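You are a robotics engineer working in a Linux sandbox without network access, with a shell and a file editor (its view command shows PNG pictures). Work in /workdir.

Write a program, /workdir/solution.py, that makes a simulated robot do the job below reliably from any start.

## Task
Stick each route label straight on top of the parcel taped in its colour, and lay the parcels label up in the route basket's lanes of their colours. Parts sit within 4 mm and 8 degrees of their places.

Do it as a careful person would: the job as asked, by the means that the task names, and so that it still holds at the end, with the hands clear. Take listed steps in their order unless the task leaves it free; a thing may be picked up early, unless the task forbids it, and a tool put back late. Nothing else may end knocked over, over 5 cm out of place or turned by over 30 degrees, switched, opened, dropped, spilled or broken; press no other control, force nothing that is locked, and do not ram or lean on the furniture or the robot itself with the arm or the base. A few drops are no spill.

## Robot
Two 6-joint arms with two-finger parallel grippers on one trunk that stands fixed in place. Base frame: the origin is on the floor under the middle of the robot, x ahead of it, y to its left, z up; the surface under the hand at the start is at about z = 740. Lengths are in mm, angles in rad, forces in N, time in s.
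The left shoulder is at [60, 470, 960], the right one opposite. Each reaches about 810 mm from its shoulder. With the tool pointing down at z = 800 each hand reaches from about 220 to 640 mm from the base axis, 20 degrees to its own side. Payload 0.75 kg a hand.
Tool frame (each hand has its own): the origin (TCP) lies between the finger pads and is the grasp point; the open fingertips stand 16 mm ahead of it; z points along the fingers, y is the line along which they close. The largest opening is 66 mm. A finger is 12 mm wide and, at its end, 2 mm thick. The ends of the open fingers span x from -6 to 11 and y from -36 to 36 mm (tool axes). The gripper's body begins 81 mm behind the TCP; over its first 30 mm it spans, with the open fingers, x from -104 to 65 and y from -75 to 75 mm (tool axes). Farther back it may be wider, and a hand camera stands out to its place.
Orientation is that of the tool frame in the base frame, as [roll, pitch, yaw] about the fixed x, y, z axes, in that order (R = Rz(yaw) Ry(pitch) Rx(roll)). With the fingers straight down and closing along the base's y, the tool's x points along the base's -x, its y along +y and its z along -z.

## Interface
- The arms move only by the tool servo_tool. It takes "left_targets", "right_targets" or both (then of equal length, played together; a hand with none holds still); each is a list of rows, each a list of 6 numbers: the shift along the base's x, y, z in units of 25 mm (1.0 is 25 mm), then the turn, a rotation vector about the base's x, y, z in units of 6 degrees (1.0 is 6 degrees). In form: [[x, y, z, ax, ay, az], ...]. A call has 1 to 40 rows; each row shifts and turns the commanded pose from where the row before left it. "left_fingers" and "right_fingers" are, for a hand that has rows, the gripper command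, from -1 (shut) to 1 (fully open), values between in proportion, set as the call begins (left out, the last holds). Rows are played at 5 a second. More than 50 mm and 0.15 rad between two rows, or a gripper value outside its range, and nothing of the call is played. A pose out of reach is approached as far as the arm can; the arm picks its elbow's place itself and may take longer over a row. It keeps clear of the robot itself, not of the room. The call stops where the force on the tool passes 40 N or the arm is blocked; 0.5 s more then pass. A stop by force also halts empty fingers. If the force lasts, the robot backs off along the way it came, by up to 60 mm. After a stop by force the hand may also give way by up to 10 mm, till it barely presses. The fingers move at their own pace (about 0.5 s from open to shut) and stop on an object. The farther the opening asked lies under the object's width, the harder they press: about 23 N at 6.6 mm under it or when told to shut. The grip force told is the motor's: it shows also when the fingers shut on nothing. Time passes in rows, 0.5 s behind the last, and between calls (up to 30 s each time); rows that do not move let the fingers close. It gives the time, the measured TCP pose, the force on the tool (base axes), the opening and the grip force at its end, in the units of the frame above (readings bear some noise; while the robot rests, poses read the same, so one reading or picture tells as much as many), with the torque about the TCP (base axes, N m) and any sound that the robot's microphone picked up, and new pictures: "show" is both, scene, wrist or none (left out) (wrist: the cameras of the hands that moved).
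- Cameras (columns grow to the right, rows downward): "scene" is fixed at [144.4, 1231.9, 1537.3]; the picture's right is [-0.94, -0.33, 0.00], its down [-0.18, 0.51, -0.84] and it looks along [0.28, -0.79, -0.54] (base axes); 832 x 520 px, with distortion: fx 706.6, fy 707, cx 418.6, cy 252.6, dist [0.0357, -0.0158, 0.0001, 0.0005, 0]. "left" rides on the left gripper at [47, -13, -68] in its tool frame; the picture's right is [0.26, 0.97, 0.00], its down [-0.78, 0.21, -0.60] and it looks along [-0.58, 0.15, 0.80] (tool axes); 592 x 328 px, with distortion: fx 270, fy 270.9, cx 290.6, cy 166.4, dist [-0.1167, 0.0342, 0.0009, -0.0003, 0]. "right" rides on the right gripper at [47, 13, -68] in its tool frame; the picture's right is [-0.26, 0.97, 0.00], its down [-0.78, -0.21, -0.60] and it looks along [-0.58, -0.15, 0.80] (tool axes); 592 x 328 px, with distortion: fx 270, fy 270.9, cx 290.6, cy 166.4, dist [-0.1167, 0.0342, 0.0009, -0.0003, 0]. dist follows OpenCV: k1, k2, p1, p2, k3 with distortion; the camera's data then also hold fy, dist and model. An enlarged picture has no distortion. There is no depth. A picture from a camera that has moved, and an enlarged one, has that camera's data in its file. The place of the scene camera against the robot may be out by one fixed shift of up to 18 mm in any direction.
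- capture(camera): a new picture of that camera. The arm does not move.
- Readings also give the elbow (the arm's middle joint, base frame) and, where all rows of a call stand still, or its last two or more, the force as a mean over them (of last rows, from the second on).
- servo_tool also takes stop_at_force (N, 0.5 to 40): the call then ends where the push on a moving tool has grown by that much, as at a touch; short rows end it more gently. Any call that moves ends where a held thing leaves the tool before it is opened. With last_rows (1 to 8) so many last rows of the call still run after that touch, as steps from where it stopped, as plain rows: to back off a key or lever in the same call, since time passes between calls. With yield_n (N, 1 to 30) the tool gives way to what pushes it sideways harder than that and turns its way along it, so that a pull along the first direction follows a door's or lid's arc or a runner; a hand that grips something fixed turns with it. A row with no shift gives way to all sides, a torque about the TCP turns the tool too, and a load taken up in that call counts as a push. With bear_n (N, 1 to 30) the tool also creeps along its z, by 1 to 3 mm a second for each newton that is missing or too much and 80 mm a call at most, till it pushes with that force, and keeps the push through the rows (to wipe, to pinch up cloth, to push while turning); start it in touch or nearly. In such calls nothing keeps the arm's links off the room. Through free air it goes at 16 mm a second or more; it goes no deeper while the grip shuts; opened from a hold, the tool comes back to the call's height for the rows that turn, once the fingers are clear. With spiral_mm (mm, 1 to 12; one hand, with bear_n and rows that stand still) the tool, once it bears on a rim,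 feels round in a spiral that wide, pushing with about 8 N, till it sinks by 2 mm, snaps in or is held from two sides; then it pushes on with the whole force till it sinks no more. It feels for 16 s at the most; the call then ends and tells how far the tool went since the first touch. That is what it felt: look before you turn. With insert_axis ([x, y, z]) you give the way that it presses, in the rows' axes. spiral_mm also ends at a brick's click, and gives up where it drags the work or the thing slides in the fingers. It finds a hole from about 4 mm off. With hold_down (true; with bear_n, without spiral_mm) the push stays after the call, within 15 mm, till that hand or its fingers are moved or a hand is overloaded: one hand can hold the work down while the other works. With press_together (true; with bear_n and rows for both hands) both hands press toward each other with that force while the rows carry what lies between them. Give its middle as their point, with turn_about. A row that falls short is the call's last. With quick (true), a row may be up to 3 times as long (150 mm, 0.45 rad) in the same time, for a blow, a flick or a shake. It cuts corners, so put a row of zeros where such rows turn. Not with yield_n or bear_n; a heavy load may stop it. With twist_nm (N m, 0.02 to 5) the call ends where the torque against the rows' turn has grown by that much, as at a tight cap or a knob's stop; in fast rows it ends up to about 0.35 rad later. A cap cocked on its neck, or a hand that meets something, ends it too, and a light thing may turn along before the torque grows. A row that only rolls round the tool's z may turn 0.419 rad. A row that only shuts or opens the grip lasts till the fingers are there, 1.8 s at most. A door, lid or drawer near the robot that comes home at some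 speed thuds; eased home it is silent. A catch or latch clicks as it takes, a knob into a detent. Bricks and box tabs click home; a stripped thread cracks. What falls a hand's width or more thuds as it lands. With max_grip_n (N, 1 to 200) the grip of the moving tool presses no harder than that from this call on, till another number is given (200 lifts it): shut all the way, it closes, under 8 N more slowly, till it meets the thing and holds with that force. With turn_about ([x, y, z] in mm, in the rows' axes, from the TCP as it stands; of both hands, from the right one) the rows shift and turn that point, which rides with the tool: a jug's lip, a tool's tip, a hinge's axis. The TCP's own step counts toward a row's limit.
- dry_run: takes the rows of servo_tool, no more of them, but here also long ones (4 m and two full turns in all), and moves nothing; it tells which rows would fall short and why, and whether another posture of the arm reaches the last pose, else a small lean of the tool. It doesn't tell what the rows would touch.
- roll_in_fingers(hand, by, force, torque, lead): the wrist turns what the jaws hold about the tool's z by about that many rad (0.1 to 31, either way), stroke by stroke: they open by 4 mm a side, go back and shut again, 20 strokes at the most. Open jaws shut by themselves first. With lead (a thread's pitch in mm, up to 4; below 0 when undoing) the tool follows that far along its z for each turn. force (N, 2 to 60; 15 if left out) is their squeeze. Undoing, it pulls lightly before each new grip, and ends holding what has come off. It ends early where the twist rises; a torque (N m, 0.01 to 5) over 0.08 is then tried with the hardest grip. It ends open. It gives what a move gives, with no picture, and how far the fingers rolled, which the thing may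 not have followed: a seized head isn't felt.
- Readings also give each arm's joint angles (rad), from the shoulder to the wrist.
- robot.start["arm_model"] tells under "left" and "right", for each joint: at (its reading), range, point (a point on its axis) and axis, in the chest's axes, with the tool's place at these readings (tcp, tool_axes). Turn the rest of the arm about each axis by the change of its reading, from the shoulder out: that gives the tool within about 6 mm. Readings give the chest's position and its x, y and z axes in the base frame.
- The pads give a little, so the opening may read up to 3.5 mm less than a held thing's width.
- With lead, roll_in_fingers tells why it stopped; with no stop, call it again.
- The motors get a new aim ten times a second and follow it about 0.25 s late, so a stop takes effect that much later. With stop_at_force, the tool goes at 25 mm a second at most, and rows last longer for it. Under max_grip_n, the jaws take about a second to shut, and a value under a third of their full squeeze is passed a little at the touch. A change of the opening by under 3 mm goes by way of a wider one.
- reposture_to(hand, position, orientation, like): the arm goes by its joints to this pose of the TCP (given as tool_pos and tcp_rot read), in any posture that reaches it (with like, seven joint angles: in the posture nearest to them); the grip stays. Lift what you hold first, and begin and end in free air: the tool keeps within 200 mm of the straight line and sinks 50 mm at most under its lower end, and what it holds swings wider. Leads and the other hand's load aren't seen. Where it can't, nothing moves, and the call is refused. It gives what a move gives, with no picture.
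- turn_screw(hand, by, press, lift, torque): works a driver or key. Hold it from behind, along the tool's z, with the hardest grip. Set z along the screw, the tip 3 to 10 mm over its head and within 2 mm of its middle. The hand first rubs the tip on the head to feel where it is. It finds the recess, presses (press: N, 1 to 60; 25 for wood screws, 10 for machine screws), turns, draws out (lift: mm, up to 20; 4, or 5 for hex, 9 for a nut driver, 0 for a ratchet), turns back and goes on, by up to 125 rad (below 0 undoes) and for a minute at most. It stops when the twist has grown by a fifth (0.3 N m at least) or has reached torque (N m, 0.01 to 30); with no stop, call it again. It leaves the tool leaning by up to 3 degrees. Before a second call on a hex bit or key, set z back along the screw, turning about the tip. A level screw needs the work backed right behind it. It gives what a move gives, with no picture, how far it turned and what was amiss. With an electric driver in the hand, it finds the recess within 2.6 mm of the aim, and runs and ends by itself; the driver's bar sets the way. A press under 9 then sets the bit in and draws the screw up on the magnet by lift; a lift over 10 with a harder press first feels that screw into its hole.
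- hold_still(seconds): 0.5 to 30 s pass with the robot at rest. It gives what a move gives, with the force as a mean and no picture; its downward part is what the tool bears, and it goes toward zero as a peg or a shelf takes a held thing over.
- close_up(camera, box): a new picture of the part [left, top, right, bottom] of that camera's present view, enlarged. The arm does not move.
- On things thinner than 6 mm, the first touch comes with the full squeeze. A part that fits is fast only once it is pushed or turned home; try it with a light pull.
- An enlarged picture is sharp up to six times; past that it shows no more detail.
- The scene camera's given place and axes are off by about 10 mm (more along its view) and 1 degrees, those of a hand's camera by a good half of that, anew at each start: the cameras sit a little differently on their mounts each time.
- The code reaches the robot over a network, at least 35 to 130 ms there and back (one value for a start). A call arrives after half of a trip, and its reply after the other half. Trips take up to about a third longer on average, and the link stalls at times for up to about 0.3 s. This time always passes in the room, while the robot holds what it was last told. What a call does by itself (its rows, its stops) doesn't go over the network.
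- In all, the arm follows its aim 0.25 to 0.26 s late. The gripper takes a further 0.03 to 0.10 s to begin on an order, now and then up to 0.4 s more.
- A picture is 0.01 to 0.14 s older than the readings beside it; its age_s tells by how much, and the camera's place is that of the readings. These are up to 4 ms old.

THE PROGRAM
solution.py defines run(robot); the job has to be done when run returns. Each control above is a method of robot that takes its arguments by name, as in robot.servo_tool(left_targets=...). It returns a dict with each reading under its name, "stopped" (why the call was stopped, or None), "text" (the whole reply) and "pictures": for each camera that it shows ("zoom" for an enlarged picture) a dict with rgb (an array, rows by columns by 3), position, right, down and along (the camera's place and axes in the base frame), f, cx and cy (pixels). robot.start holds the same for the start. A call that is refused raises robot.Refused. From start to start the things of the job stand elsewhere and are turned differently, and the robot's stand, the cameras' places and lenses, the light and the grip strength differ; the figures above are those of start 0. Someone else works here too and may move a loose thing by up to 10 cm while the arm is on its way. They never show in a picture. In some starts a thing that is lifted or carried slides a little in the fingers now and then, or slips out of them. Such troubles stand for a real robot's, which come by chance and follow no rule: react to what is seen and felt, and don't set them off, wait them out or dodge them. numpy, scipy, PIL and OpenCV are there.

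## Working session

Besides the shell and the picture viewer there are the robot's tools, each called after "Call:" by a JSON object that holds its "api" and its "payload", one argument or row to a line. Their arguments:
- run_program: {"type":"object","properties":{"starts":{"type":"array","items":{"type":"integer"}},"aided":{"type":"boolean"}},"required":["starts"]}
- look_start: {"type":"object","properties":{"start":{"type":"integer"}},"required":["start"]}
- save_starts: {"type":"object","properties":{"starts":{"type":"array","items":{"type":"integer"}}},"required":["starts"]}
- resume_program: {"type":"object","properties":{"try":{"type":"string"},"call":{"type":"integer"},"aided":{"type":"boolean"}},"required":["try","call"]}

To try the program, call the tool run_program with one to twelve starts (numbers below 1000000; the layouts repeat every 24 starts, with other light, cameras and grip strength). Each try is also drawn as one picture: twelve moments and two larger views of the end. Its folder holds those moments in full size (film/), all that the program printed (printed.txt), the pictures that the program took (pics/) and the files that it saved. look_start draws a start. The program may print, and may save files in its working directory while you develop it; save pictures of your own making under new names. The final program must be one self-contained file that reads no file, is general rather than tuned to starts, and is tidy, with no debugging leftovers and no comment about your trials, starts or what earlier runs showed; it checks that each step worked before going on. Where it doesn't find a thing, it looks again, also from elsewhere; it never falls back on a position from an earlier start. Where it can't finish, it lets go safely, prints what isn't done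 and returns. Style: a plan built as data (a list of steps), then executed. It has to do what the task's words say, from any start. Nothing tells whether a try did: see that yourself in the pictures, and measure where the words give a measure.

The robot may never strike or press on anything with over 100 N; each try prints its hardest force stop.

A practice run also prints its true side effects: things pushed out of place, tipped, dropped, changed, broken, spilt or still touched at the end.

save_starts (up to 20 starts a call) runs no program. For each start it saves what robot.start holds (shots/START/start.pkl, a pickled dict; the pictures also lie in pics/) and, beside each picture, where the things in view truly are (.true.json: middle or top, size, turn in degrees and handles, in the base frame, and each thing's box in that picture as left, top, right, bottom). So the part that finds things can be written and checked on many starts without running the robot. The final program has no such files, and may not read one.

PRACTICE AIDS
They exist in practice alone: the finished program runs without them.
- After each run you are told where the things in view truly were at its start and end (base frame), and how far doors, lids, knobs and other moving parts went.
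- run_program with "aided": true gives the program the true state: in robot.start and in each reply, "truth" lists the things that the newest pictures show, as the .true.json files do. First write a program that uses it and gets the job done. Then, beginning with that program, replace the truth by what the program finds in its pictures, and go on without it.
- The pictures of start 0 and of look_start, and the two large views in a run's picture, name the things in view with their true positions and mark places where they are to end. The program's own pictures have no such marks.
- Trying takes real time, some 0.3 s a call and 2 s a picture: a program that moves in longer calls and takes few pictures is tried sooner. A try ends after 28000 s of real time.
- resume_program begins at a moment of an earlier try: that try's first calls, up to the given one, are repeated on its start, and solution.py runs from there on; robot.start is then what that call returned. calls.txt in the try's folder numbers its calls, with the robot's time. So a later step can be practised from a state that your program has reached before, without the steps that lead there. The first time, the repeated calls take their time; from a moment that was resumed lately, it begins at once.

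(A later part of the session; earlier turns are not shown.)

```bash
cd /workdir && sed -n 1,260p src/f_job.py
```

```text
# ---------------------------------------------------------------- poses of the hands

PINCH_PITCH, PINCH_DEPTH = 38.0, 12.0   # the fingers' slope, and how far they go onto a tab
PRESS_AT, PRESS_LEAN = 28.0, -30.0      # where along a label it is first pressed, leaning away
HANGING, LYING, FLAT = (10, 10, 8, 4, 4, 4), (6, 6, 1, 3, 3, 4), (8, 8, 0, 0, 0, 6)   # doubts about a label
ABOUT = planar(0, 0, 0, 180)            # a parcel end for end
SIDEWAYS = -1                           # the wrist's branch with the fingers closing up and down


def fingertips(at, heading=0.0, lean=0.0):
    return pointing(at, heading, lean) @ frame((0, 0, -TIP))


def pinching(at, swing, back=0.0):
    """The right tool in a label's frame, its fingertips at a point (or that far back from it),
    pointing along the label and down, swung about the closing line."""
    return (pointing(at, 0, 90 - PINCH_PITCH) @ frame(turn=(0, 0, 90)) @ frame(turn=(0, swing, 0))
            @ frame((0, 0, -TIP - back)))


def at_tab(swing, back=0.0):
    return pinching((PINCH_DEPTH - LABEL[0] / 2, 0, 0), swing, back)


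def hanging(slope, x):
    """A label sloping down toward its band, with the point x of its middle line at the origin."""
    return frame(turn=(0, slope, 0)) @ frame((-x, 0, 0))


def hovering(gap, slope):
    """A sloping label in its parcel's frame, the far end that far above its place."""
    return frame((LABEL[0] / 2 + 0.5, 0, gap)) @ hanging(slope, LABEL[0] / 2)


def laying(height, swing):
    """The right tool in a parcel's frame, that high above it, the label's far end in its place."""
    free = LABEL[0] - PINCH_DEPTH
    return pinching((LABEL[0] / 2 + 1.5 - np.sqrt(free ** 2 - height ** 2), 0, height), swing)


def grasps(depth):
    """Ways to hold a parcel across its width: the tool in its frame, and how awkward that is."""
    ways = [(lean + 0.7 * offset, planar(0, 0, 0, end) @ fingertips((-offset, 0, -depth), 0, lean)
             @ frame(turn=(0, 0, flip)))
            for lean, offset, end, flip in itertools.product(range(0, 46, 5), (0, 15, 32), (0, 180), (0, 180))]
    return sorted(ways, key=lambda way: way[0])


ASIDE = {"left": pointing((60, 780, 1020), 90), "right": pointing((60, -780, 1020), -90)}
PARKED = {"left": pointing((330, 400, 980), 0), "right": planar(340, -300, 940, -5) @ pinching((0, 0, 0), 0)}
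LOOKOUTS = {"left": [pointing((x, y, 990), heading, -10) for x, y, heading in
                     ((400, 330, -90), (540, 430, -90), (400, 380, 90), (500, 230, -90), (300, 250, -90))],
            "right": [pointing((x, y, 990), heading, -10) for x, y, heading in
                      ((520, -350, 90), (380, -330, 90), (500, -250, 90))]}


# ---------------------------------------------------------------- the job

class Job(Bench):
    def __init__(self, robot):
        super().__init__(robot)
        self.known_bench = None     # an outline that is sure to lie within the bench
        self.taken_from = None      # where the parcel in the hand stood
        self.swing = self.slot = 0  # how the right hand holds its label, and where it lay
        self.station = None         # where the parcel that is being labelled should stand
        self.stuck = {}             # how each label lies on its parcel

    # ---- finding things

    def survey(self):
        """Calibrate the hands' cameras and find everything."""
        for hand in self.hands:
            if not hand.calibrate():
                hand.travel(LOOKOUTS[hand.name][0], within=10)
                if not hand.calibrate():
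                    raise Trouble(f"the {hand.name} camera does not make out its fingers")
        self.find("basket", "dispenser", *PARCELS)
        self.left.travel(self.overlook(), within=10)
        self.see(self.left, "basket")
        corners = np.vstack([apply(thing.pose, solid_points(solid, 999))
                             for thing in self.things.values() for solid in thing.solids])
        self.known_bench = cv2.convexHull(corners[:, :2].astype(np.float32))

    def overlook(self):
        """A pose of the left hand from which it sees the basket's lanes and sign."""
        basket = self.things["basket"].at
        poses = [pointing(basket + (-back, 40, 220), 0, lean) for back, lean in
                 ((0, -20), (30, -15), (50, -8), (70, 0), (100, 5), (130, 10))]
        return next((pose for pose in poses if self.left.margin(pose) > 0.15), poses[-1])

    def find(self, *names):
        """Look for things from one place after another till each has been seen."""
        for eye, part in self.viewpoints():
            names = self.look(eye, *names, part=part)
            if not names:
                return
        raise Trouble("not found: " + ", ".join(names))

    def viewpoints(self):
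        yield self.scene, None
        free = [hand for hand in self.hands if not hand.load]
        for hand in self.hands:
            if hand in free:
                hand.travel(ASIDE[hand.name], within=10)
            else:
                self.park(hand)
        whole = View(self.robot.start["pictures"]["scene"])
        for y in (-150, 400, 120):
            corners = solid_points(box((280, 660), (y - 230, y + 230), (TABLE, TABLE + 80)), 999)
            pixels = whole.project(corners)[0].clip(0, whole.size)
            yield self.scene, np.r_[pixels.min(0), pixels.max(0)].astype(int).tolist()
        for hand in sorted(free, key=lambda hand: (hand is self.left) == ("dispenser" in self.missing)):
            hand.set_width(66, 1)
            for pose in LOOKOUTS[hand.name]:
                if hand.margin(pose) > 0.05:
                    hand.travel(pose, within=10)
                    yield hand, None
            hand.travel(ASIDE[hand.name], within=10)

    def park(self, hand):
        """Take a hand out of the other one's way."""
        if SIDE[hand.name] * hand.pose[1, 3] < 280:
            hand.travel(PARKED[hand.name], SIDEWAYS if hand is self.right else 1, within=15)

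    def recover(self):
        """After trouble, lift both hands clear, put back what they carry, and look for
        whatever has been missed."""
        for hand in self.hands:
            if hand.has_parcel and hand.width < 35:
                lost, hand.load = hand.load, None
                lost.pose = planar(*lost.at[:2], TABLE + PARCELS[lost.name][2], yaw_of(lost.pose))
                self.missing.add(lost.name)
            if not hand.load:
                hand.rise(20)
            hand.clear(25)
            if hand.has_parcel:
                self.put(hand, lambda: self.taken_from)
            if not hand.load:
                hand.set_width(66, 1)
            hand.forget()
        self.find(*self.missing)

    # ---- choosing how to go about it

    def lane(self, colour):
        return self.things["basket"].pose @ frame((0, lane_offset(colour), FLOOR + PARCELS[colour][2]))

    def label(self, colour):
        dispenser = self.things["dispenser"]
        return dispenser.pose @ frame((0, dispenser.slots[colour], 0))

    def strain(self, hand, pose, width, obstacles, room, branch=1):
        """How hard a pose is for a hand: 0 with room to spare, infinite if it cannot be taken."""
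        margin = min(hand.margin(shifted(pose, UP * rise), branch) for rise in (0, 55))
        if margin < 0.03:
            return np.inf
        gap = clearance(apply(pose, hand_points(width)), obstacles) - room
        return np.inf if gap < 0 else 200 * max(0, 0.25 - margin) + 2 * max(0, 3 - gap)

    def best_carry(self, colour, start, goals, hands, depth, opening=66):
        """The cheapest (cost, hand, grasp, goal) to take a parcel to one of the (cost, goal)s."""
        obstacles, best = self.obstacles(self.things[colour]), (np.inf, None, None, None)
        for (awkward, grasp), hand, (cost, goal) in itertools.product(grasps(depth), hands, goals):
            cost += awkward + 15 * (hand is self.right)
            if cost < best[0]:
                cost += self.strain(hand, start @ grasp, opening, obstacles, 2 * (opening == 66))
            if cost < best[0]:
                cost += self.strain(hand, goal @ grasp, PARCELS[colour][1] + 4, obstacles, 0.5)
            if cost < best[0]:
                best = cost, hand, grasp, goal
        return best

    def best_fetch(self, colour, goal):
        return self.best_carry(colour, self.things[colour].pose, [(0, goal), (0, goal @ ABOUT)],
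                               [hand for hand in self.hands if not hand.load], 22)

    def best_filing(self, colour, start, opening=66):
        lane = self.lane(colour)
        return self.best_carry(colour, start, [(0, lane), (25, lane @ ABOUT)], [self.left], 17, opening)

    def best_swing(self, colour):
        """The swing at which the right hand gets at a label's tab most easily."""
        if colour not in self.things["dispenser"].slots:
            return self.swing
        obstacles = self.obstacles(self.things["dispenser"])
        return min((0, 10, 20, 30, -10, -20, 40), key=lambda swing: abs(swing) + self.strain(
            self.right, self.label(colour) @ at_tab(swing), 0, obstacles, 2, SIDEWAYS))

    def station_cost(self, colour, pose, swing):
        """How hard it is for both hands to label a parcel that stands at a pose."""
        parcel = self.things[colour]
        obstacles = self.obstacles(parcel)
        gap = clearance(apply(pose, solid_points(parcel.solids[0])), obstacles)
        cost = np.inf if gap < 12 else max(0, 30 - gap)
        for hand, tool, width, branch in (
                (self.right, laying(8, swing), 8, SIDEWAYS), (self.left, fingertips((-35, 0, 0)), 0, 1),
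                (self.left, fingertips((PRESS_AT, 0, 0), 0, PRESS_LEAN), 0, 1)):
            if cost < np.inf:
                cost += self.strain(hand, pose @ tool, width, obstacles, 5, branch)
        return cost

    def best_station(self, colour):
        """The cheapest (cost, pose) for labelling a parcel: where it stands, or a free place
        among the things, which is sure to be on the bench."""
        parcel, swing = self.things[colour], self.best_swing(colour)
        poses = [parcel.pose, parcel.pose @ ABOUT]
        places = [(x, y) for x in range(280, 520, 20) for y in range(-60, 280, 20)
                  if cv2.pointPolygonTest(self.known_bench, (x, y), True) > 40]
        poses += [planar(x, y, parcel.at[2], yaw) for x, y in places for yaw in range(0, 106, 15)]
        costs = [self.station_cost(colour, pose, swing) + 0.15 * abs(wrap(yaw_of(pose) - 35))
                 + 12 * (k > 1) for k, pose in enumerate(poses)]
        best = np.inf, None
        for k in np.argsort(costs)[:8]:
            if costs[k] < best[0]:
                cost = costs[k] + 0.3 * self.best_filing(colour, poses[k])[0]
                if k > 1:
                    cost += 0.3 * self.best_fetch(colour, poses[k])[0]
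                best = min(best, (cost, poses[k]), key=lambda entry: entry[0])
        return best

    def order(self):
        """The colours, low parcels first, so that the fingers have room beside those in the
        lanes, but each only once there is room to label it."""
        ahead, order = copy.copy(self), []
        ahead.things = dict(self.things)
        while len(order) < len(PARCELS):
            waiting = sorted((c for c in PARCELS if c not in order), key=lambda c: PARCELS[c][2])
            best = np.inf, waiting[0]
            for rank, colour in enumerate(waiting):
                if 15 * (rank + 1) < best[0]:
                    best = min(best, (ahead.best_station(colour)[0] + 15 * rank, colour), key=lambda e: e[0])
            order.append(best[1])
            ahead.things[best[1]] = make_parcel(best[1], self.lane(best[1]))
        return order

    # ---- moving parcels

    def pick(self, hand, colour, grasp, opening=66):
        """Grip a parcel and lift it."""
        def gripping(height):
            return shifted(self.things[colour].pose @ grasp, UP * height)

        hand.set_width(66, 1)
        hand.travel(shifted(gripping(75), 25 * unit(gripping(0)[:3, 0] * (1, 1, 0))), within=8)
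        self.see(hand, colour)
        hand.set_width(opening, 1)
        for _ in range(3):
            hand.travel(gripping(32), within=3)
            self.see(hand, colour)
            if np.abs(between(hand.pose, gripping(0))[[0, 1, 5]]).max() < 5:
                break
        hand.reach(gripping(27), gripping(0), pace=10, within=3)
        hand.set_width(0)
        if abs(hand.width - PARCELS[colour][1]) > 6:
            hand.set_width(opening)
            raise Trouble(f"the fingers missed the {colour} parcel")
        hand.load, self.taken_from = self.things[colour], self.things[colour].pose
        hand.grasp = inverse(hand.pose) @ hand.load.pose
        hand.rise(30)
        self.feel_load(hand)
```

```bash
cd /workdir && sed -n 260,490p src/f_job.py; cat src/g_run.py
```

```text
        self.feel_load(hand)

    def feel_load(self, hand):
        if hand.width < 35:
            raise Trouble(f"the {hand.load.name} parcel slipped out")

    def put(self, hand, goal):
        """Set the held parcel down at goal(), let go and rise."""
        def holding(height):
            return shifted(goal() @ inverse(hand.grasp), UP * height)

        colour = hand.load.name
        hand.travel(holding(66))
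        self.feel_load(hand)
        for height in (52, 22, 6, 6, 6):
            hand.reach(holding(height), pace=12)
            self.feel_load(hand)
            self.look(hand)
            print('      put',height,'own',between(goal(),hand.load.pose),'true',rel_lane(colour))
            if height < 10 and np.linalg.norm(between(hand.pose, holding(0))[[0, 1, 5]]) < 1.6:
                break
        hand.move(holding(-2), pace=3)
        hand.load.pose, hand.load.doubt = planar(*hand.load.at[:2], goal()[2, 3], yaw_of(hand.load.pose)), 2 * KNOWN
        hand.load = None
        hand.set_width(PARCELS[colour][1] + 5)
        hand.move(shifted(hand.pose, UP * 55), pace=10)
        hand.set_width(66)
        self.see(hand, colour)

    def fetch(self, colour):
        """Bring a parcel to a place where both hands can work on it."""
        self.find()
        _, station = self.best_station(colour)
        if station is None:
            raise Trouble(f"there is no room to label the {colour} parcel")
        if not any(np.allclose(station, self.things[colour].pose @ end) for end in (np.eye(4), ABOUT)):
            _, hand, grasp, goal = self.best_fetch(colour, station)
            self.park(self.left if hand is self.right else self.right)
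            self.pick(hand, colour, grasp)
            self.put(hand, lambda: goal)
        parcel = self.things[colour]
        if abs(wrap(yaw_of(parcel.pose) - yaw_of(station))) > 90:
            parcel.pose = parcel.pose @ ABOUT
        self.station = parcel.pose

    # ---- labelling

    def peel(self, colour):
        """Pinch a label's tab and peel it off the dispenser."""
        hand, swing = self.right, self.best_swing(colour)
        self.park(self.left)
        hand.set_width(33, 1)
        hand.travel(self.label(colour) @ at_tab(swing, 70), SIDEWAYS)
        self.see(hand, "dispenser")
        for back in (25, 0, 0):
            hand.reach(self.label(colour) @ at_tab(swing, back), pace=10)
            self.see(hand, "dispenser")
            if np.linalg.norm(between(hand.pose, self.label(colour) @ at_tab(swing))[:3]) < 2.5:
                break
        hand.set_width(0)
        hand.rise(72, pace=8)
        dispenser, view = self.things["dispenser"], hand.view()
        if make_label(colour, self.label(colour)).has_its_colours(view):
            hand.set_width(33)
            raise Trouble(f"the {colour} label stayed on the dispenser")
        self.swing, self.slot = swing, dispenser.slots[colour]
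        self.remake(make_dispenser(dispenser.pose, {c: y for c, y in dispenser.slots.items() if c != colour}))
        hand.load = make_label(colour, np.eye(4))
        hand.grasp = inverse(pinching((0, 0, 0), swing)) @ hanging(PINCH_PITCH + 3, PINCH_DEPTH - LABEL[0] / 2)
        hand.carry()

    def measure_label(self, view, colour, guess, doubt, flat_from=-LABEL[0] / 2):
        """The pose of a label in the frame of its parcel, in a picture whose camera is known."""
        parcel, view.doubt = self.things[colour], np.zeros(6)
        label = make_label(colour, parcel.pose @ guess, flat_from)
        search(view, label, 20, np.arange(-12, 13, 4), step=2)
        label.doubt = np.array(doubt, float)
        fit(view, [label], reaches=(5, 3.5, 3.5, 2.5, 2, 1.5, 1.5))
        if label.match < 0.5:
            raise Trouble(f"the {colour} label is not to be seen at its parcel")
        fit(view, [parcel], [make_label(colour, label.pose)], (3.5, 2.5, 2, 2))
        if parcel.sought > 10 and parcel.match < 0.3:
            self.missing.add(colour)
            raise Trouble(f"the {colour} parcel is no longer under its label")
        return inverse(parcel.pose) @ label.pose

    def on(self, colour, pose):
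        return self.things[colour].pose @ pose

    def hover(self, colour, gap, slope=PINCH_PITCH + 3, back=0.0):
        """The right tool, with the label's far end that far above and short of its place."""
        return self.on(colour, shifted(hovering(gap, slope), (-back, 0, 0))) @ inverse(self.right.grasp)

    def meet(self, colour):
        """Bring the label up to its parcel, and the left hand's camera over the far end."""
        left, right = self.left, self.right
        self.park(left)
        right.travel(self.hover(colour, 40, back=60), SIDEWAYS, within=6)
        self.see(right, colour)
        left.set_width(66, 1)
        left.travel(self.on(colour, fingertips((45, 0, 70), 0, PRESS_LEAN)), within=8)
        self.see(left, colour)
        left.reach(self.on(colour, fingertips((PRESS_AT, 0, 40), 0, PRESS_LEAN)), pace=15, within=4)
        self.see(left, colour)
        self.remake(make_parcel(colour, self.things[colour].pose, covered=True))
        right.reach(self.hover(colour, 20, back=30), self.hover(colour, 16), pace=12, within=4)

    def aim(self, colour):
        """Steer the label's far end to just above its place; gives the label's slope."""
        right = self.right
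        for attempt in range(8):
            guess = inverse(self.things[colour].pose) @ right.pose @ right.grasp
            place = self.measure_label(self.left.view(), colour, guess, HANGING)
            right.grasp = inverse(right.pose) @ self.on(colour, place)
            slope = np.degrees(np.arcsin(-place[2, 0]))
            miss = between(place, hovering(6.5, slope))
            print('      end',apply(place,(39,0,0)),'slope',round(slope,1),'miss',miss)
            if attempt and (np.abs(miss) < np.array([2.5, 2, 2.8, 2.5, 2.5, 2]) * (1 + attempt / 10)).all():
                return slope
            right.move(nudged(right.pose, 0.8 * between(right.pose, self.hover(colour, 6.5, slope))), pace=4)
        raise Trouble(f"the {colour} label does not come to its place")

    def lay(self, colour, slope):
        """Touch the label's far end down and lower the rest on an arc about it."""
        start, axes = self.hover(colour, 0, slope), self.things[colour].pose[:3, :3]
        angles = np.radians(np.linspace(slope, 10, 10))
        points = (LABEL[0] - PINCH_DEPTH) * np.c_[-np.cos(angles), 0 * angles, np.sin(angles)]
        self.right.follow([self.hover(colour, 6.5, slope), self.hover(colour, 3, slope),
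                           *(shifted(start, axes @ (point - points[0])) for point in points)])

    def release(self, colour):
        """Press the label's far end on, and draw the other hand's fingers off the tab."""
        left, right, axes = self.left, self.right, self.things[colour].pose[:3, :3]
        left.set_width(0)
        for height, pace in ((14, 8), (8, 4), (-4, 3)):
            left.move(self.on(colour, fingertips((PRESS_AT, 0, height), 0, PRESS_LEAN)), pace=pace)
        right.load = None
        right.set_width(8)
        right.move(*(shifted(right.pose, axes @ way) for way in ((-12, 0, 0), (-34, 0, 4))), pace=4)
        right.move(shifted(right.pose, axes @ (-40, 0, 40)))
        left.rise(50)

    def stick(self, colour):
        """Lay the label on its parcel and leave it there."""
        self.remake(make_parcel(colour, self.things[colour].pose))
        if apart(self.things[colour].pose, self.station) > 25:
            self.fetch(colour)
        self.meet(colour)
        self.lay(colour, self.aim(colour))
        self.release(colour)
        self.stuck[colour] = np.eye(4)
        self.park(self.right)

    def view_label(self, colour, flat_from):
        """Measure from above how a label lies on its parcel."""
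        self.left.set_width(66, 1)
        self.left.travel(self.on(colour, fingertips((-12, 0, 45))))
        view, pose = self.see(self.left, colour), self.things[colour].pose
        if Thing("tape", pose, marks=[(colour, (x, 0, 0)) for x in (-20, -10, 0, 10)]).has_its_colours(view):
            self.right.set_width(0)
            self.right.load = make_label(colour, self.right.pose @ self.right.grasp)
            raise Trouble(f"the {colour} label has stayed on the fingers", back=1)
        self.stuck[colour] = self.measure_label(view, colour, self.stuck[colour], FLAT, flat_from)
        self.remake(make_parcel(colour, self.things[colour].pose, True, self.stuck[colour]))

    def smooth(self, colour):
        """Dab the label down from end to end, along its middle and along its sides."""
        for opening in (0, 26):
            self.view_label(colour, 0)
            self.left.set_width(opening)
            dabs = [self.on(colour, self.stuck[colour]) @ fingertips((x, 0, z))
                    for x in np.linspace(30, -35, 7) for z in (14, 14, 4, -5.5, -5.5, 14, 14)]
            self.left.reach(dabs[0], pace=15, within=3)
            self.left.move(*dabs)
        self.view_label(colour, -LABEL[0] / 2)

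    # ---- filing

    def off_lane(self, colour):
        """How far a parcel lies from the middle of its lane (mm, mm, degrees)."""
        pose = inverse(self.lane(colour)) @ self.things[colour].pose
        return np.abs([pose[0, 3], pose[1, 3], wrap(yaw_of(pose), 180)])

    def file(self, colour):
        """Lay a labelled parcel in the middle of its lane."""
        for _ in range(3):
            off = self.off_lane(colour)
            if (off < (2.6, 2.6, 4)).all():
                return
            opening = PARCELS[colour][1] + 6 if off.max() < 20 else 66
            _, hand, grasp, goal = self.best_filing(colour, self.things[colour].pose, opening)
            if hand is None:
                raise Trouble(f"the {colour} lane is out of reach")
            way = inverse(self.lane(colour)) @ goal
            if opening == 66:
                hand.set_width(66, 1)
                for height in (85, 45):
                    hand.travel(shifted(self.lane(colour) @ way @ grasp, UP * height))
                    self.see(hand, "basket")
            self.pick(hand, colour, grasp, opening)
            self.put(hand, lambda: self.lane(colour) @ way)

    def inspect(self, colour):
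        """Look at a filed parcel once more, and set it right if it has shifted."""
        grasp, goal = self.best_filing(colour, self.lane(colour), PARCELS[colour][1] + 6)[2:]
        self.left.travel(self.overlook() if grasp is None else shifted(goal @ grasp, UP * 75))
        self.things[colour].doubt = 2 * KNOWN
        self.see(self.left, "basket", colour)
        self.file(colour)

    # ---- leaving off

    def let_go(self):
        """Put back whatever the hands hold."""
        self.recover()
        if self.right.load:
            slot = self.things["dispenser"].pose @ frame((0, self.slot, 0))
            self.park(self.left)
            self.right.travel(shifted(slot @ at_tab(self.swing), UP * 72), SIDEWAYS)
            self.right.move(slot @ at_tab(self.swing), pace=6)
            self.right.load = None
            self.right.set_width(20)
            self.right.move(slot @ at_tab(self.swing, 50), pace=6)

    def retire(self):
        for hand in self.hands:
            hand.clear(100)
# ---------------------------------------------------------------- the plan

ATTEMPTS = 4
PER_PARCEL = ("fetch", "peel", "stick", "smooth", "file")


def execute(job, plan):
    """Work through (step, *arguments)s, trying again after trouble; gives the reason if a step
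    never works."""
    troubles, at, reason = collections.Counter(), 0, None
    while at < len(plan):
        step, *arguments = plan[at]
        try:
            if reason:
                job.recover()
            getattr(job, step)(*arguments)
            at, reason = at + 1, None
        except (Trouble, job.robot.Refused) as trouble:
            reason = f"{step}: {trouble}"
            troubles[step] += 1
            if troubles[step] == ATTEMPTS:
                return reason
            at -= getattr(trouble, "back", 0)
    return None


def run(robot):
    job, undone = Job(robot), {}
    reason = execute(job, [("survey",)])
    if reason:
        print(f"No parcel is done ({reason}).")
        return
    colours = job.order()
    plan = [(colour, [(step, colour) for step in PER_PARCEL]) for colour in colours]
    plan += [(colour, [("inspect", colour)]) for colour in colours]
    for colour, steps in plan:
        reason = colour not in undone and execute(job, steps)
        if reason:
            undone[colour] = reason
            execute(job, [("let_go",)])
            if STOP_EARLY: break
    execute(job, [("retire",)])
    for colour, reason in undone.items():
        print(f"The {colour} parcel is not done ({reason}).")
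```

```bash
cd /workdir && for f in b.sh hook.py x5.py x3.py sum.py rp.py res.py sub.py m.py; do echo "=== $f"; cat dev/$f; done
```

```text
=== b.sh
#!/bin/bash
# b.sh [experiment]: build solution.py
cd /workdir; for f in src/[a-z]_*.py; do cat $f; echo; echo; done | cat -s > /tmp/core.py
python3 - "$@" <<'P'
import sys,re,glob
s="\n\n\n".join(open(f).read().strip("\n") for f in sorted(glob.glob('/workdir/src/[a-z]_*.py')))+"\n"
if sys.argv[1:]: s+=open('/workdir/dev/hook.py').read()+open(f'/workdir/dev/{sys.argv[1]}.py').read()
compile(s,'s','exec'); open('/workdir/solution.py','w').write(s); print(len(s.splitlines()),'lines')
P
=== hook.py


# ======================= dev hook
import pickle, time, traceback
np.set_printoptions(precision=1, suppress=True, linewidth=200)
LOG=[]; TRUTH={}; NPIC=[0]
def draw(view,things,k=1.5,gamma=.75,reach=2):
    im=cv2.resize(view.rgb,None,fx=k,fy=k,interpolation=cv2.INTER_CUBIC); im=np.uint8(255*(im/255)**gamma)
    cs,_=cv2.findContours(view.hidden,cv2.RETR_LIST,cv2.CHAIN_APPROX_SIMPLE); cv2.drawContours(im,[np.int32(c*k) for c in cs],-1,(0,255,255),1)
    for t in things:
        P,ac,_,sc,off=find_edges(view,t,things,reach)
        if not len(P): continue
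        for u,o,s in zip(view.project(P)[0],off,sc):
            c=(255,0,0) if np.isnan(o) else (0,255,0) if abs(o)<2.5*np.hypot(.35,.5/s) else (255,0,255)
            cv2.circle(im,tuple(np.int32(((u+.5)*k-.5)*16)),16,c,-1,cv2.LINE_AA,4)
    return im
class Spy:
    def __init__(s,r): s.r=r; s.start=r.start; s.Refused=r.Refused; s.note(r.start); s.n=0
    def note(s,rep):
        for t in rep.get('truth') or []: TRUTH[t['name']]=t
    def __getattr__(s,n):
        f=getattr(s.r,n)
        def g(**k):
            rep=f(**k); s.note(rep); s.n+=1; s.last=rep
            if rep.get('stopped'): print('   [stop]',s.n,rep['stopped'][:150])
            return rep
        return g
def tp(name):
    n={'basket':'route basket','dispenser':'label dispenser'}.get(name,name+'-taped parcel' if name in PARCELS else name)
    t=TRUTH.get(n)
    if t is None: return None
    T=planar(*t['centre'],t['yaw']+90)
    return T@frame((-35,0,0)) if name=='dispenser' else T
_view=Eye.view; NV=[0]; _DUMP=open('looks.pkl','wb')
def view_(self,part=None):
    v=_view(self,part); NV[0]+=1; b=self.bench
    td=lambda t: None if t is None else {k:(x.astype(np.float32) if k=='edges' else x) for k,x in t.__dict__.items()}
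    import zlib
    pickle.dump(zlib.compress(pickle.dumps(dict(n=NV[0],L=NPIC[0]+1,eye=self.name,part=part,view={k:x for k,x in v.__dict__.items() if k not in('rgb','image')},
        things={n:td(t) for n,t in b.things.items()},anchored=b.anchored,reading={k:x for k,x in b.reading.items() if k not in('pictures','truth','text')},truth=dict(TRUTH),
        eyes={e.name:dict(error=e.error,lens=e.lens,doubt=e.doubt,grasp=getattr(e,'grasp',None),sure_at=getattr(e,'sure_at',None),errors=getattr(e,'errors',None),turning=getattr(e,'turning',None),load=td(e.load)) for e in (b.scene,*b.hands)},job={k:getattr(b,k) for k in ('stuck','swing','known_bench','missing','taken_from','station','slot')},scene_at=b.robot.start['pictures']['scene']['position']))),_DUMP); _DUMP.flush()
    return v
Eye.view=view_
_look=Bench.look
def look(self,eye,*names,**k):
    e0=eye.error.copy(); r=_look(self,eye,*names,**k); v=self.last_view; NPIC[0]+=1
    ts=list(self.things.values())+[h.load for h in self.hands if h.load and h.load.name not in PARCELS and 0]
    cv2.imwrite(f'L{NPIC[0]:03d}_{eye.name}.jpg',draw(v,ts,k=1.5 if eye.name!='scene' else 1.1)[...,::-1])
    print(f' L{NPIC[0]} c{self.robot.n} {eye.name} missed {r} err {eye.error}',' '.join(f'{t.name[:3]}:{t.found}/{t.sought}~{t.match:.2f}' for t in ts if t.name in names or t in self.last_seen))
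    return r
Bench.look=look
def report(job):
    out=[]
    for n,t in job.things.items():
        T=tp(n)
        if T is not None: d=t.at-T[:3,3]; out.append(f'{n[:3]}({d[0]:.0f},{d[1]:.0f},{wrap(yaw_of(t.pose)-yaw_of(T),180 if n in PARCELS else 360):.1f})')
    print(' map-truth',' '.join(out))
_ml=Job.measure_label; _mk=make_label; LAST=[None]
def make_label(*a,**k): LAST.append(_mk(*a,**k)); return LAST[-1]
def ml(self,view,colour,*a):
    LAST.clear()
    if view is not self.last_view: NPIC[0]+=1; print(f' L{NPIC[0]} c{self.robot.n}',end='')
    try:
        p=_ml(self,view,colour,*a); t=self.things[colour]; print(f'   label on parcel {p[:2,3]} {yaw_of(p):.1f} m{LAST[0].found}/{LAST[0].sought} p{t.found}/{t.sought}',end=' '); return p
    finally:
        if LAST: cv2.imwrite(f'L{NPIC[0]:03d}_label.jpg',draw(view,[LAST[0],self.things[colour]])[...,::-1])
        print('true',rel_label(colour))
Job.measure_label=ml
STOP_EARLY=True
def rel_label(c):
    a,b=tp(c),tp(c+' route label')
    if a is None or b is None: return None
    p=inverse(a)@b
    if abs(yaw_of(p))>90: p=planar(0,0,0,180)@p
    return np.r_[p[:2,3],p[2,3]-PARCELS[c][2]/2,yaw_of(p)]
def rel_lane(c):
    a,b=tp('basket'),tp(c)
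    if a is None or b is None: return None
    p=inverse(a)@b; return np.r_[p[0,3],p[1,3]-lane_offset(c),b[2,3]-TABLE-PARCELS[c][2]/2,yaw_of(p)]
import builtins,sys
_LOGF=open('log.txt','w')
def print(*a,**k): builtins.print(*a,**k,file=_LOGF,flush=True)
def say(*a): print(*a); builtins.print(*a)

def traced(name):
    f=getattr(Job,name)
    def g(self,*a):
        print('==',name,*a,'t',self.reading['time'],'c',self.robot.n,'wall',round(time.time()-T0))
        try: r=f(self,*a)
        except Exception as e: print('!!',name,*a,repr(e),'' if isinstance(e,Trouble) else traceback.format_exc()); TROUBLES.append(f'{name} {a} L{NPIC[0]}: {e}'[:150]); raise
        if name=='file': print('RESULT',a[0],'label',rel_label(a[0]),'lane',rel_lane(a[0]),'own',self.off_lane(a[0]))
        if name=='survey': report(self)
        if name=='order': print(r)
        return r
    g.__name__=name; g.__doc__=f.__doc__; setattr(Job,name,g)
T0=time.time(); TROUBLES=[]
for _n in ('survey','order','fetch','peel','stick','smooth','file','recover','inspect','let_go','retire'):
    if hasattr(Job,_n): traced(_n)
=== x5.py
_run=run
def brief(c):
    a,b=rel_label(c),rel_lane(c)
    return c[:3]+('' if a is None or abs(a).max()>40 else ' L%.0f,%.0f,%.0f'%tuple(a[[0,1,3]]))+('' if b is None or abs(b[:2]).max()>40 else ' P%.0f,%.0f,%.0f'%(*b[:2],wrap(b[3],180)))
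def run(robot):
    try: _run(Spy(robot))
    except Exception: print(traceback.format_exc()); say(traceback.format_exc()[-400:])
    for t in TROUBLES[:5]: say(t)
    say('wall',round(time.time()-T0),*map(brief,PARCELS))
=== x3.py
def go(job):
    c='red'; r=job.right
    slope=job.aim(c); job.lay(c,slope)
    say(job.reading['text'][:900]); say([k for k in job.reading if not k.startswith(('left','right'))])
    say(joints_for('right',r.read,-1))
=== sum.py
"summary of runs: troubles and own measures"
import sys,glob,re
for run in sorted(sum((glob.glob(f'/workdir/runs/{a}*') for a in sys.argv[1:]),[])):
    print('---',run.split('/')[-1]); L=open(run+'/log.txt').read().split('\n'); last='';n='';fol='';out=[]
    for l in L:
        m=re.match(r' L(\d+)',l)
        if m: n=m.group(1)
        m=re.search(r'label on parcel \[(.*?)\] (\S+)',l)
        if m: last=' '.join(m.group(1).split())+' '+m.group(2)
        if 'follow' in l: fol=' '.join(l.split('[')[1].split()[:3])
        if l.startswith('!!') or '[stop]' in l: print('  ',f'L{n}',l[:120].replace('Trouble',''))
        if l.startswith('RESULT'):
            w=re.sub(r'\s+',' ',l).replace('[ ','[').split('own'); 
            if w[0].split()[1] not in out: out.append(w[0].split()[1]); print('  ',w[0][7:10],'label',last,'| follow',fol,'| lane',w[0].split('lane')[1],'own',w[1])
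=== rp.py
"replay looks of a run offline"
import glob,json,pickle,sys,zlib,os,time
exec(open('/workdir/dev/dbg.py').read())
for f in sorted(glob.glob('/workdir/src/[e-z]_*.py')): exec(open(f).read())
def looks(run):
    run=glob.glob(f'/workdir/runs/{run}*')[0]; out=[]
    pics=[p for p in sorted(glob.glob(run+'/pics/*.png'),key=lambda p:int(os.path.basename(p).split('_')[0])) if not os.path.basename(p).startswith('000_')]
    with open(run+'/looks.pkl','rb') as f:
        while True:
            try: d=pickle.loads(zlib.decompress(pickle.load(f)))
            except EOFError: break
            d['pic']=pics[d['n']-1] if d['n']<=len(pics) else None; out.append(d)
    return {d['L']:d for d in out}
def mk(d):
    if d is None: return None
    t=Thing.__new__(Thing); t.__dict__.update(d); t.edges=t.edges.astype(float); return t
class FR: pass
def restore(d):
    r=FR(); r.start={'pictures':{'scene':{'position':d['scene_at']}}}
    job=Job(r); job.reading=d['reading']; job.anchored=d['anchored']; job.things={n:mk(t) for n,t in d['things'].items()}
    for e in (job.scene,*job.hands):
        for k,x in d['eyes'][e.name].items(): setattr(e,k,copy.copy(x))
        e.load=mk(e.load)
        if e.load and e.load.name in job.things: e.load=job.things[e.load.name]
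    eye={e.name:e for e in (job.scene,*job.hands)}[d['eye']]
    def view(part=None):
        v=View.__new__(View); v.__dict__.update(copy.deepcopy(d['view'])); v.rgb=cv2.imread(d['pic'])[...,::-1].copy(); v.image=cv2.GaussianBlur(features(v.rgb),(0,0),0.8); return v
    eye.view=view
    return job,eye
def tp(d,name):
    n={'basket':'route basket','dispenser':'label dispenser'}.get(name,name+'-taped parcel' if name in PARCELS else name)
    t=d['truth'].get(n)
    return None if t is None else planar(*t['centre'],t['yaw']+90)
=== res.py
"res.py RUN L experiment: build solution.py that restores the job as it was at look L; the experiment defines go(job)"
import sys,subprocess,base64,re
exec(open('/workdir/dev/rp.py').read())
run,l,x=sys.argv[1],int(sys.argv[2]),sys.argv[3]
d=looks(run)[l]; d.pop('view'); folder=glob.glob(f'/workdir/runs/{run}*')[0]
call=int(re.search(rf' L{l} c(\d+)',open(folder+'/log.txt').read()).group(1))
j=json.load(open(folder+'/pics/000_scene.json'))
st=int(folder.split('start')[-1]); pic=dict(start(st%24)['pictures']['scene']); pic.pop('rgb')
for k in pic:
    if k in j: pic[k]=j[k]
d['scene_pic']=pic
open('/workdir/dev/_r.py','w').write(f'''
import base64,zlib
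STATE=pickle.loads(zlib.decompress(base64.b64decode({base64.b64encode(zlib.compress(pickle.dumps(d)))!r})))
def mk(d):
    if d is None: return None
    t=Thing.__new__(Thing); t.__dict__.update(d); t.edges=t.edges.astype(float); return t
def run(robot):
    d=STATE; r=Spy(robot); r.start=dict(r.start); r.start['pictures']=dict(scene=dict(d['scene_pic'],rgb=np.zeros((520,832,3),np.uint8))); r.n={call-1}
    job=Job(r); job.anchored=d['anchored']; job.things={{n:mk(t) for n,t in d['things'].items()}}
    job.reading=r.hold_still(seconds=0.5)
    for k,v in d.get('job',{{}}).items(): setattr(job,k,v)
    for e in (job.scene,*job.hands):
        for k,x in d['eyes'][e.name].items(): setattr(e,k,x)
        e.load=mk(e.load)
        if e.load and e.load.name in job.things: e.load=job.things[e.load.name]
    try: go(job)
    except Exception: print(traceback.format_exc()); say(traceback.format_exc()[-300:])
'''+open(f'/workdir/dev/{x}.py').read())
subprocess.run(['/workdir/dev/b.sh','_r']); print(os.path.basename(folder),'call',call-1)
=== sub.py
import os
os.chdir('/workdir/src')
def sub(f,a,b):
    s=open(f).read(); assert s.count(a)==1,(f,s.count(a),a); open(f,'w').write(s.replace(a,b))
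def cut(f,a,b,new):
    "replace from a up to (not including) b"
    s=open(f).read(); i=s.index(a); j=len(s) if b is None else s.index(b,i); open(f,'w').write(s[:i]+new+s[j:])
=== m.py
"montage: m.py out cols scale files..."
import sys
from PIL import Image,ImageDraw
out,cols,w=sys.argv[1],int(sys.argv[2]),int(sys.argv[3]); fs=sys.argv[4:]
ims=[Image.open(f).convert('RGB') for f in fs]
ims=[m.resize((w,int(m.height*w/m.width)),Image.LANCZOS) for m in ims]
h=max(m.height for m in ims); rows=(len(ims)+cols-1)//cols
W=Image.new('RGB',(cols*w,rows*h))
for i,(m,f) in enumerate(zip(ims,fs)):
    ImageDraw.Draw(m).text((3,3),f.split('/')[-1],fill=(255,255,0)); W.paste(m,((i%cols)*w,(i//cols)*h))
W.save('/workdir/tmp/'+out+'.png')
```

View /workdir/start0/pics/000_scene.png

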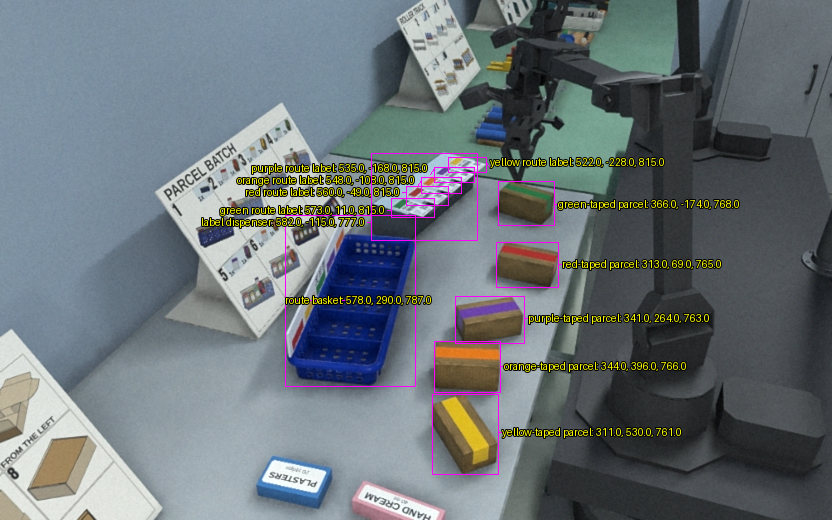

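```bash
cd /workdir && python3 dev/sum.py 028; grep -n -A40 ' L118 ' runs/028_start5/log.txt | cut -c1-220 | head -70
```

```text
--- 028_start0
   yel label -0.4 -1. -0.3 | follow -0.2 -0.1 0.7 | lane  [-0. -0.7 4. 0. ]  own  [0.1 1. 0. ]
   pur label -0.2 0.1 0.2 | follow -0.8 -0.5 -0.6 | lane  [0.8 -0.5 4. 180. ]  own  [0.2 1. 0.3]
   red label -0.4 -2.3 -0.1 | follow 8.5 3.2 22.3 | lane  [-2.6 1.2 4. 0. ]  own  [2.5 1.7 0.1]
   L101 !! file orange Refused('row 1 steps farther than a row can; nothing moved') Traceback (most recent call last):
   L106 !! file orange ('the left hand was held up on its way') 
   ora label -1.5 -0.4 -0.2 | follow 6. 3.8 21.6 | lane  [2. 0.9 3.5 1. ]  own  [1.4 0.1 0.7]
   gre label 0.7 -3. -0.8 | follow 1.1 -0.4 0.8 | lane  [-0.6 2.2 4. 180. ]  own  [1.6 1.1 0. ]
--- 028_start1
   L7 !! fetch red ('the red has been moved') 
   L11    [stop] 38 stopped in row 5 (left hand): the held thing left the tool; the commanded pose is now the measured one
   L11 !! fetch red ('the red parcel slipped out') 
   red label -0.1 2.5 0.4 | follow -1. -1.4 -1.7 | lane  [-0.1 -3.2 4. 180. ]  own  [1.7 2. 0.1]
   yel label -1.4 0.6 0.2 | follow 0.2 0.3 0.6 | lane  [2.2 0.6 4. -1. ]  own  [1. 0.4 0.6]
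   L70    [stop] 308 stopped in row 6 (left hand): the held thing left the tool; the commanded pose is now the measured one
   L70 !! fetch purple ('the left hand was held up on its way') 
   pur label -0.1 2.6 0.3 | follow -0.2 -1.3 -2.1 | lane  [0.9 -1.3 4. 0. ]  own  [0.5 0.5 0.3]
   ora label -0.5 -0.6 0.5 | follow 0.1 -0.1 -0.8 | lane  [-0.5 0.1 3.5 -1. ]  own  [1.4 0.7 0.5]
   gre label 0.1 0.2 0.3 | follow 0.6 0.4 0.5 | lane  [-0.1 1. 4. 179. ]  own  [1.9 0.4 0.6]
--- 028_start2
   yel label 0.1 0. 0.2 | follow 0.4 0.3 0.9 | lane  [-0.3 1. 4. 1. ]  own  [1.8 1.3 0.6]
   pur label 0.7 1.1 -0.1 | follow 0. -0.6 -0.2 | lane  [-2.5 0.5 4. -0. ]  own  [2.4 0. 0.2]
   red label 1.6 0. 0.4 | follow 0.4 -0.5 0.9 | lane  [-1.2 -2. 4. -0. ]  own  [2.3 1. 0. ]
   ora label 2.2 -2.8 0.8 | follow 0.6 0.9 4.9 | lane  [0. 1.2 3.5 -180. ]  own  [0.5 0. 0.1]
   gre label -0.7 0.9 0.4 | follow -0.1 1. 0.7 | lane  [-0.8 1.1 4. -180. ]  own  [1.3 0.3 0.1]
   L140 !! inspect yellow ('the left camera does not see the basket where it was') 
   L145 !! inspect yellow ('the left camera does not see the basket where it was') 
   L150 !! file yellow ('the yellow lane is out of reach') 
   L150 !! inspect yellow ('the yellow lane is out of reach') 
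   L155 !! file yellow ('the yellow lane is out of reach') 
   L155 !! inspect yellow ('the yellow lane is out of reach') 
--- 028_start5
   red label -0. 0.1 0.6 | follow 0.8 -0.4 1.6 | lane  [1.3 -1.7 4. -0. ]  own  [0.1 0.7 0.1]
   L32 !! fetch yellow ('the yellow has been moved') 
   L43 !! peel yellow ('the right camera does not see the dispenser where it was') 
   yel label 0. -0. 0.7 | follow -0. 0.4 0.5 | lane  [0. 2.1 4. -180. ]  own  [0.9 1.4 0. ]
   pur label -1.6 -1.4 0.1 | follow 0.6 -0.2 0.7 | lane  [-1.2 0.8 4. -0. ]  own  [2.4 0.1 0.1]
   L110 !! file orange Refused('row 1 steps farther than a row can; nothing moved') Traceback (most recent call last):
   L121 !! file orange ('the left hand was held up on its way') 
   L124 !! file orange ('the left hand was held up on its way') 
   L127 !! file orange ('the left hand was held up on its way') 
--- 028_start7
   ora label -0.1 0.3 -0.1 | follow -0.1 -0.5 0.6 | lane  [2.2 -0.3 3.5 0. ]  own  [2. 0.9 0.2]
   yel label 0.1 0.7 -0.2 | follow 0.6 -0.4 -0.1 | lane  [-0.1 0.1 4. 180. ]  own  [0.4 0.1 0.2]
   pur label 0.1 -0.5 -0.1 | follow 1. 0.2 1.8 | lane  [1.2 0.8 4. 0. ]  own  [0.8 1.3 0.3]
   red label -0.4 -0.1 0.1 | follow 0.3 0.7 0.7 | lane  [-1.3 -1.7 4. 0. ]  own  [1.8 1.4 0.2]
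   gre label 0.1 0.3 0.5 | follow 0.2 -1.2 -0.5 | lane  [2.9 -1.2 4. 180. ]  own  [1. 1.1 0.1]
   L143 !! inspect red ('the left camera does not see the red where it was') 
--- 028_start8
   L31 !! file red ('the red lane is out of reach') 
   L32 !! file red ('the red lane is out of reach') 
   L33 !! file red ('the red lane is out of reach') 
   red label -1.7 -0.8 -0.1 | follow 0.7 0.4 1.5 | lane  [-0.2 3.6 4. 0. ]  own  [1.1 2.5 0.3]
   yel label -1.7 0.1 0.4 | follow -0.5 0.6 1. | lane  [2.3 2.5 4. 0. ]  own  [0.9 1.4 0.2]
   pur label -1.1 0.6 0.3 | follow 0.9 -0.3 0.6 | lane  [-0.7 1.7 4. 180. ]  own  [1.4 1.6 0.1]
   ora label -2.9 -0.7 -0.5 | follow 0.7 0.8 1.6 | lane  [1. -1.5 3.5 180. ]  own  [0. 2.2 0.2]
   gre label -2. 0.1 0.7 | follow 0.7 -0.9 1.7 | lane  [1.8 2.2 4. 0. ]  own  [0.1 1.2 0. ]
   L148 !! file red ('the red lane is out of reach') 
   L148 !! inspect red ('the red lane is out of reach') 
   L150 !! file red ('the red lane is out of reach') 
   L150 !! inspect red ('the red lane is out of reach') 
   L152 !! file red ('the red lane is out of reach') 
   L152 !! inspect red ('the red lane is out of reach') 
   L154 !! file red ('the red lane is out of reach') 
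   L154 !! inspect red ('the red lane is out of reach') 
269: L118 c550 left missed [] err [ 3.1 10.  -1.8 -6.5  2.9  3.6] bas:31/31~1.00 pur:20/20~1.00
270-      put 6 own [-0.7 -0.1  5.4 -1.3  0.8 -0.2] true [  -0.2   -0.2   10.5 -180. ]
271- L119 c555 left missed [] err [ 4.3  8.2 -2.3 -5.9  4.   3.2] bas:83/93~0.98 pur:81/97~0.67 ora:149/150~0.98
272- L120 c558 left missed [] err [ 4.   8.  -4.3 -5.6  3.7  2.8] bas:83/85~1.00 pur:74/92~0.73 ora:144/150~0.89
273- L121 c561 left missed [] err [ 4.3 11.4 -2.1 -6.4  3.3  3.9] bas:55/67~0.93 pur:82/99~0.69 ora:146/148~0.98
274-!! file orange Trouble('the left hand was held up on its way') 
275-== recover t 716.4 c 562 wall 894
276- L122 c568 scene missed [] err [17.9 11.   3.5 -0.1  1.2 -0.2] bas:223/230~0.95 dis:54/54~1.00 yel:105/130~0.72 gre:17/19~0.87 ora:124/137~0.94 red:112/139~0.68
277-== file orange t 721.6 c 568 wall 901
278- L123 c571 left missed [] err [ 2.7  9.1 -3.4 -6.3  2.9  3. ] bas:83/87~0.99 pur:87/105~0.71 ora:143/150~0.87
279- L124 c574 left missed [] err [ 3.7 11.1 -2.3 -6.5  3.3  3.8] bas:55/65~0.93 pur:81/99~0.68 ora:148/150~0.98
280-!! file orange Trouble('the left hand was held up on its way') 
281-== recover t 727.8 c 575 wall 908
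282- L125 c581 scene missed [] err [19.1 10.5  3.8 -0.1  1.2 -0.2] bas:223/230~0.95 dis:53/54~0.98 yel:105/130~0.72 gre:18/19~0.94 pur:100/133~0.51 ora:124/137~0.94 red:110/139~0.68
283-== file orange t 732.4 c 581 wall 914
284- L126 c584 left missed [] err [ 2.9  9.3 -2.8 -6.4  2.8  3. ] bas:80/89~0.99 pur:92/105~0.74 ora:142/150~0.85
285- L127 c588 left missed [] err [ 3.3 10.9 -2.7 -6.6  3.   3.9] bas:62/75~0.93 pur:79/99~0.64 ora:148/149~0.98
286-!! file orange Trouble('the left hand was held up on its way') 
287-== let_go t 739.1 c 589 wall 922
288-== recover t 739.1 c 589 wall 922
289- L128 c595 scene missed [] err [20.  10.4  4.6 -0.1  1.3 -0.2] bas:223/230~0.95 dis:52/52~1.00 yel:104/130~0.72 gre:17/19~0.87 pur:96/133~0.49 ora:125/137~0.94 red:110/139~0.68
290-== retire t 743.7 c 595 wall 928
291-The orange parcel is not done (file: the left hand was held up on its way).
292-fetch ('yellow',) L32: the yellow has been moved
293-peel ('yellow',) L43: the right camera does not see the dispenser where it was
294-file ('orange',) L110: row 1 steps farther than a row can; nothing moved
295-file ('orange',) L121: the left hand was held up on its way
296-file ('orange',) L124: the left hand was held up on its way
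297-wall 930 red L0,0,1 P1,0,0 yel L0,-0,1 P0,2,0 gre pur L-2,-1,-0 P-1,1,0 ora L-1,-1,0 P4,3,1
```

```bash
cd /workdir && grep -n -B6 -A14 ' L143 ' runs/028_start7/log.txt | cut -c1-220; head -c 1500 runs/028_start7/calls.txt; cat dev/x4.py
```

```text
297-RESULT yellow label [ 0.1  1.  -0.   0. ] lane [ -0.1   0.1   4.  180. ] own [0.6 0.2 0.1]
298-== inspect purple t 876.4 c 641 wall 1084
299- L142 c648 left missed [] err [ 2.   2.2 -3.5  3.3 -2.9 -2.5] bas:45/45~1.00 yel:25/28~0.60 gre:59/68~0.76 pur:123/128~0.85 ora:119/119~1.00
300-== file purple t 884.5 c 648 wall 1091
301-RESULT purple label [ 0. -0.  0.  0.] lane [1.2 0.8 4.  0. ] own [0.1 0.6 0.2]
302-== inspect red t 884.5 c 648 wall 1091
303: L143 c652 left missed ['red'] err [ 2.6  2.4 -2.7  3.1 -2.4 -2.5] bas:51/51~1.00 red:0/0~0.00 yel:57/66~0.57 gre:109/127~0.68 pur:120/130~0.79 ora:116/118~0.94
304-!! inspect red Trouble('the left camera does not see the red where it was') 
305-== recover t 888.6 c 652 wall 1097
306- L144 c657 scene missed [] err [  8.   -4.4 -13.1  -0.6   0.7   0.3] bas:152/169~0.98 red:147/169~0.76 yel:112/165~0.63 gre:110/152~0.69 dis:149/149~1.00
307-== inspect red t 894.2 c 657 wall 1104
308- L145 c662 left missed [] err [ 1.3  1.6 -1.1  3.7 -0.6 -3.1] bas:69/73~0.96 red:132/133~0.98 yel:59/68~0.74 gre:30/30~1.00
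309-== file red t 900.8 c 662 wall 1110
310-RESULT red label [ 0. -0.  0.  0.] lane [-1.3 -1.7  4.   0. ] own [1.3 1.2 0.5]
311-== inspect green t 900.8 c 662 wall 1110
312- L146 c666 left missed [] err [ 0.6  1.4 -1.7  3.  -2.  -2.8] bas:78/90~0.97 red:120/121~1.00 yel:97/116~0.72 gre:134/138~0.92 pur:66/81~0.65 ora:60/60~1.00
313-== file green t 905.1 c 666 wall 1116
314-RESULT green label [0.1 1.  0.  1. ] lane [  2.9  -1.2   4.  180. ] own [1.3 0.9 0.3]
315-== retire t 905.1 c 666 wall 1116
316-inspect ('red',) L143: the left camera does not see the red where it was
317-wall 1118 red L0,-0,0 P-1,-2,0 yel L0,1,0 P-0,0,0 gre L0,1,1 P3,-1,0 pur L0,-0,0 P1,1,0 ora L0,0,0 P2,-0,0
1 0.1 s capture
2 0.6 s capture
3 0.9 s capture
4 8.4 s reposture_to
5 9.3 s servo_tool
6 13.0 s reposture_to
7 13.9 s servo_tool
8 14.0 s close_up
9 19.4 s servo_tool
10 19.5 s capture
11 32.0 s capture
12 34.5 s servo_tool
13 41.2 s servo_tool
14 42.2 s servo_tool
15 42.4 s capture
16 43.6 s servo_tool
17 44.6 s servo_tool
18 44.8 s capture
19 46.3 s servo_tool
20 47.7 s servo_tool
21 49.0 s servo_tool
22 50.6 s servo_tool
23 51.6 s servo_tool
24 55.1 s reposture_to
25 56.1 s servo_tool
26 57.3 s servo_tool
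27 58.1 s servo_tool
28 59.1 s servo_tool
29 60.0 s servo_tool
30 60.8 s servo_tool
31 60.9 s capture
32 62.2 s servo_tool
33 63.0 s servo_tool
34 63.2 s capture
35 64.3 s servo_tool
36 64.4 s capture
37 65.7 s servo_tool
38 67.2 s servo_tool
39 69.0 s servo_tool
40 70.4 s servo_tool
41 70.5 s capture
42 74.0 s servo_tool
43 75.0 s servo_tool
44 79.5 s reposture_to
45 80.3 s servo_tool
46 81.3 s servo_tool
47 81.5 s capture
48 83.7 s servo_tool
49 84.5 s servo_tool
50 84.6 s capture
51 86.0 s servo_tool
52 86.1 s capture
53 87.6 s servo_tool
54 90.2 s servo_tool
55 90.4 s capture
56 93.1 s servo_tool
57 93.2 s capture
58 94.5 s servo_tool
59 97.3 s servo_tool
60 98.1 s servo_tool
61 98.3 s capture
62 99.7 s servo_tool
63 99.8 s capture
64 102.0 s servo_tool
65 102.8 s servo_tool
66 102.9 s capture
67 104.2 s servo_tool
68 104.3 s capture
69 105.3 s servo_tool
70 105.4 s capture
71 106.5 s servo_tool
72 107.5 s servo_tool
73 108.7 s servo_tool
74 109.8 s servo_tool
75 110import re
def run(robot):
    r=Spy(robot); job=Job(r); out=[]
    def probe(hand,T,d,n=36):
        rows=[between(hand.read,shifted(T,(0,0,120))),np.r_[0,0,-120,0,0,0]]+[np.r_[d,0,0,0]]*n
        t=r.dry_run(**{hand.name+'_targets':(np.array(rows)/(25,25,25,6,6,6)).tolist()})['text']
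        m=re.search(r'row (\d+)[^;]*?: ([^;]*)',t)
        if not out: say(t[:400])
        k=int(m.group(1))-2 if m else None
        last=None if k is None else shifted(T,np.array(d)*(k-.5))
        out.append((hand.name,last,m and m.group(2))); print(hand.name,k,m and m.group(2),None if last is None else last[:3,3])
    job.left.travel(pointing((330,200,990),0)); job.right.travel(PARKED['right'],SIDEWAYS)
    for z in (790,820,860,900): probe(job.left,fingertips((300,200,z),0,0),(-4,0,0))
    for x in (120,60): probe(job.left,fingertips((x,200,960),0,0),(0,0,-4))
    for lean in (0,15,30,45):
        for flip in (0,180): 
            for h in (0,40,80): probe(job.left,fingertips((370,150,770),h,lean)@frame(turn=(0,0,flip)),(-4,0,0))
    job.left.travel(ASIDE['left'])
    for y in (-40,70,180):
        for h in (0,20,40,60,80,100):
            for sw in (0,20): probe(job.right,planar(380,y,785,h)@laying(8,sw),(-4,0,0))
    pickle.dump(out,open('probe.pkl','wb'))
```

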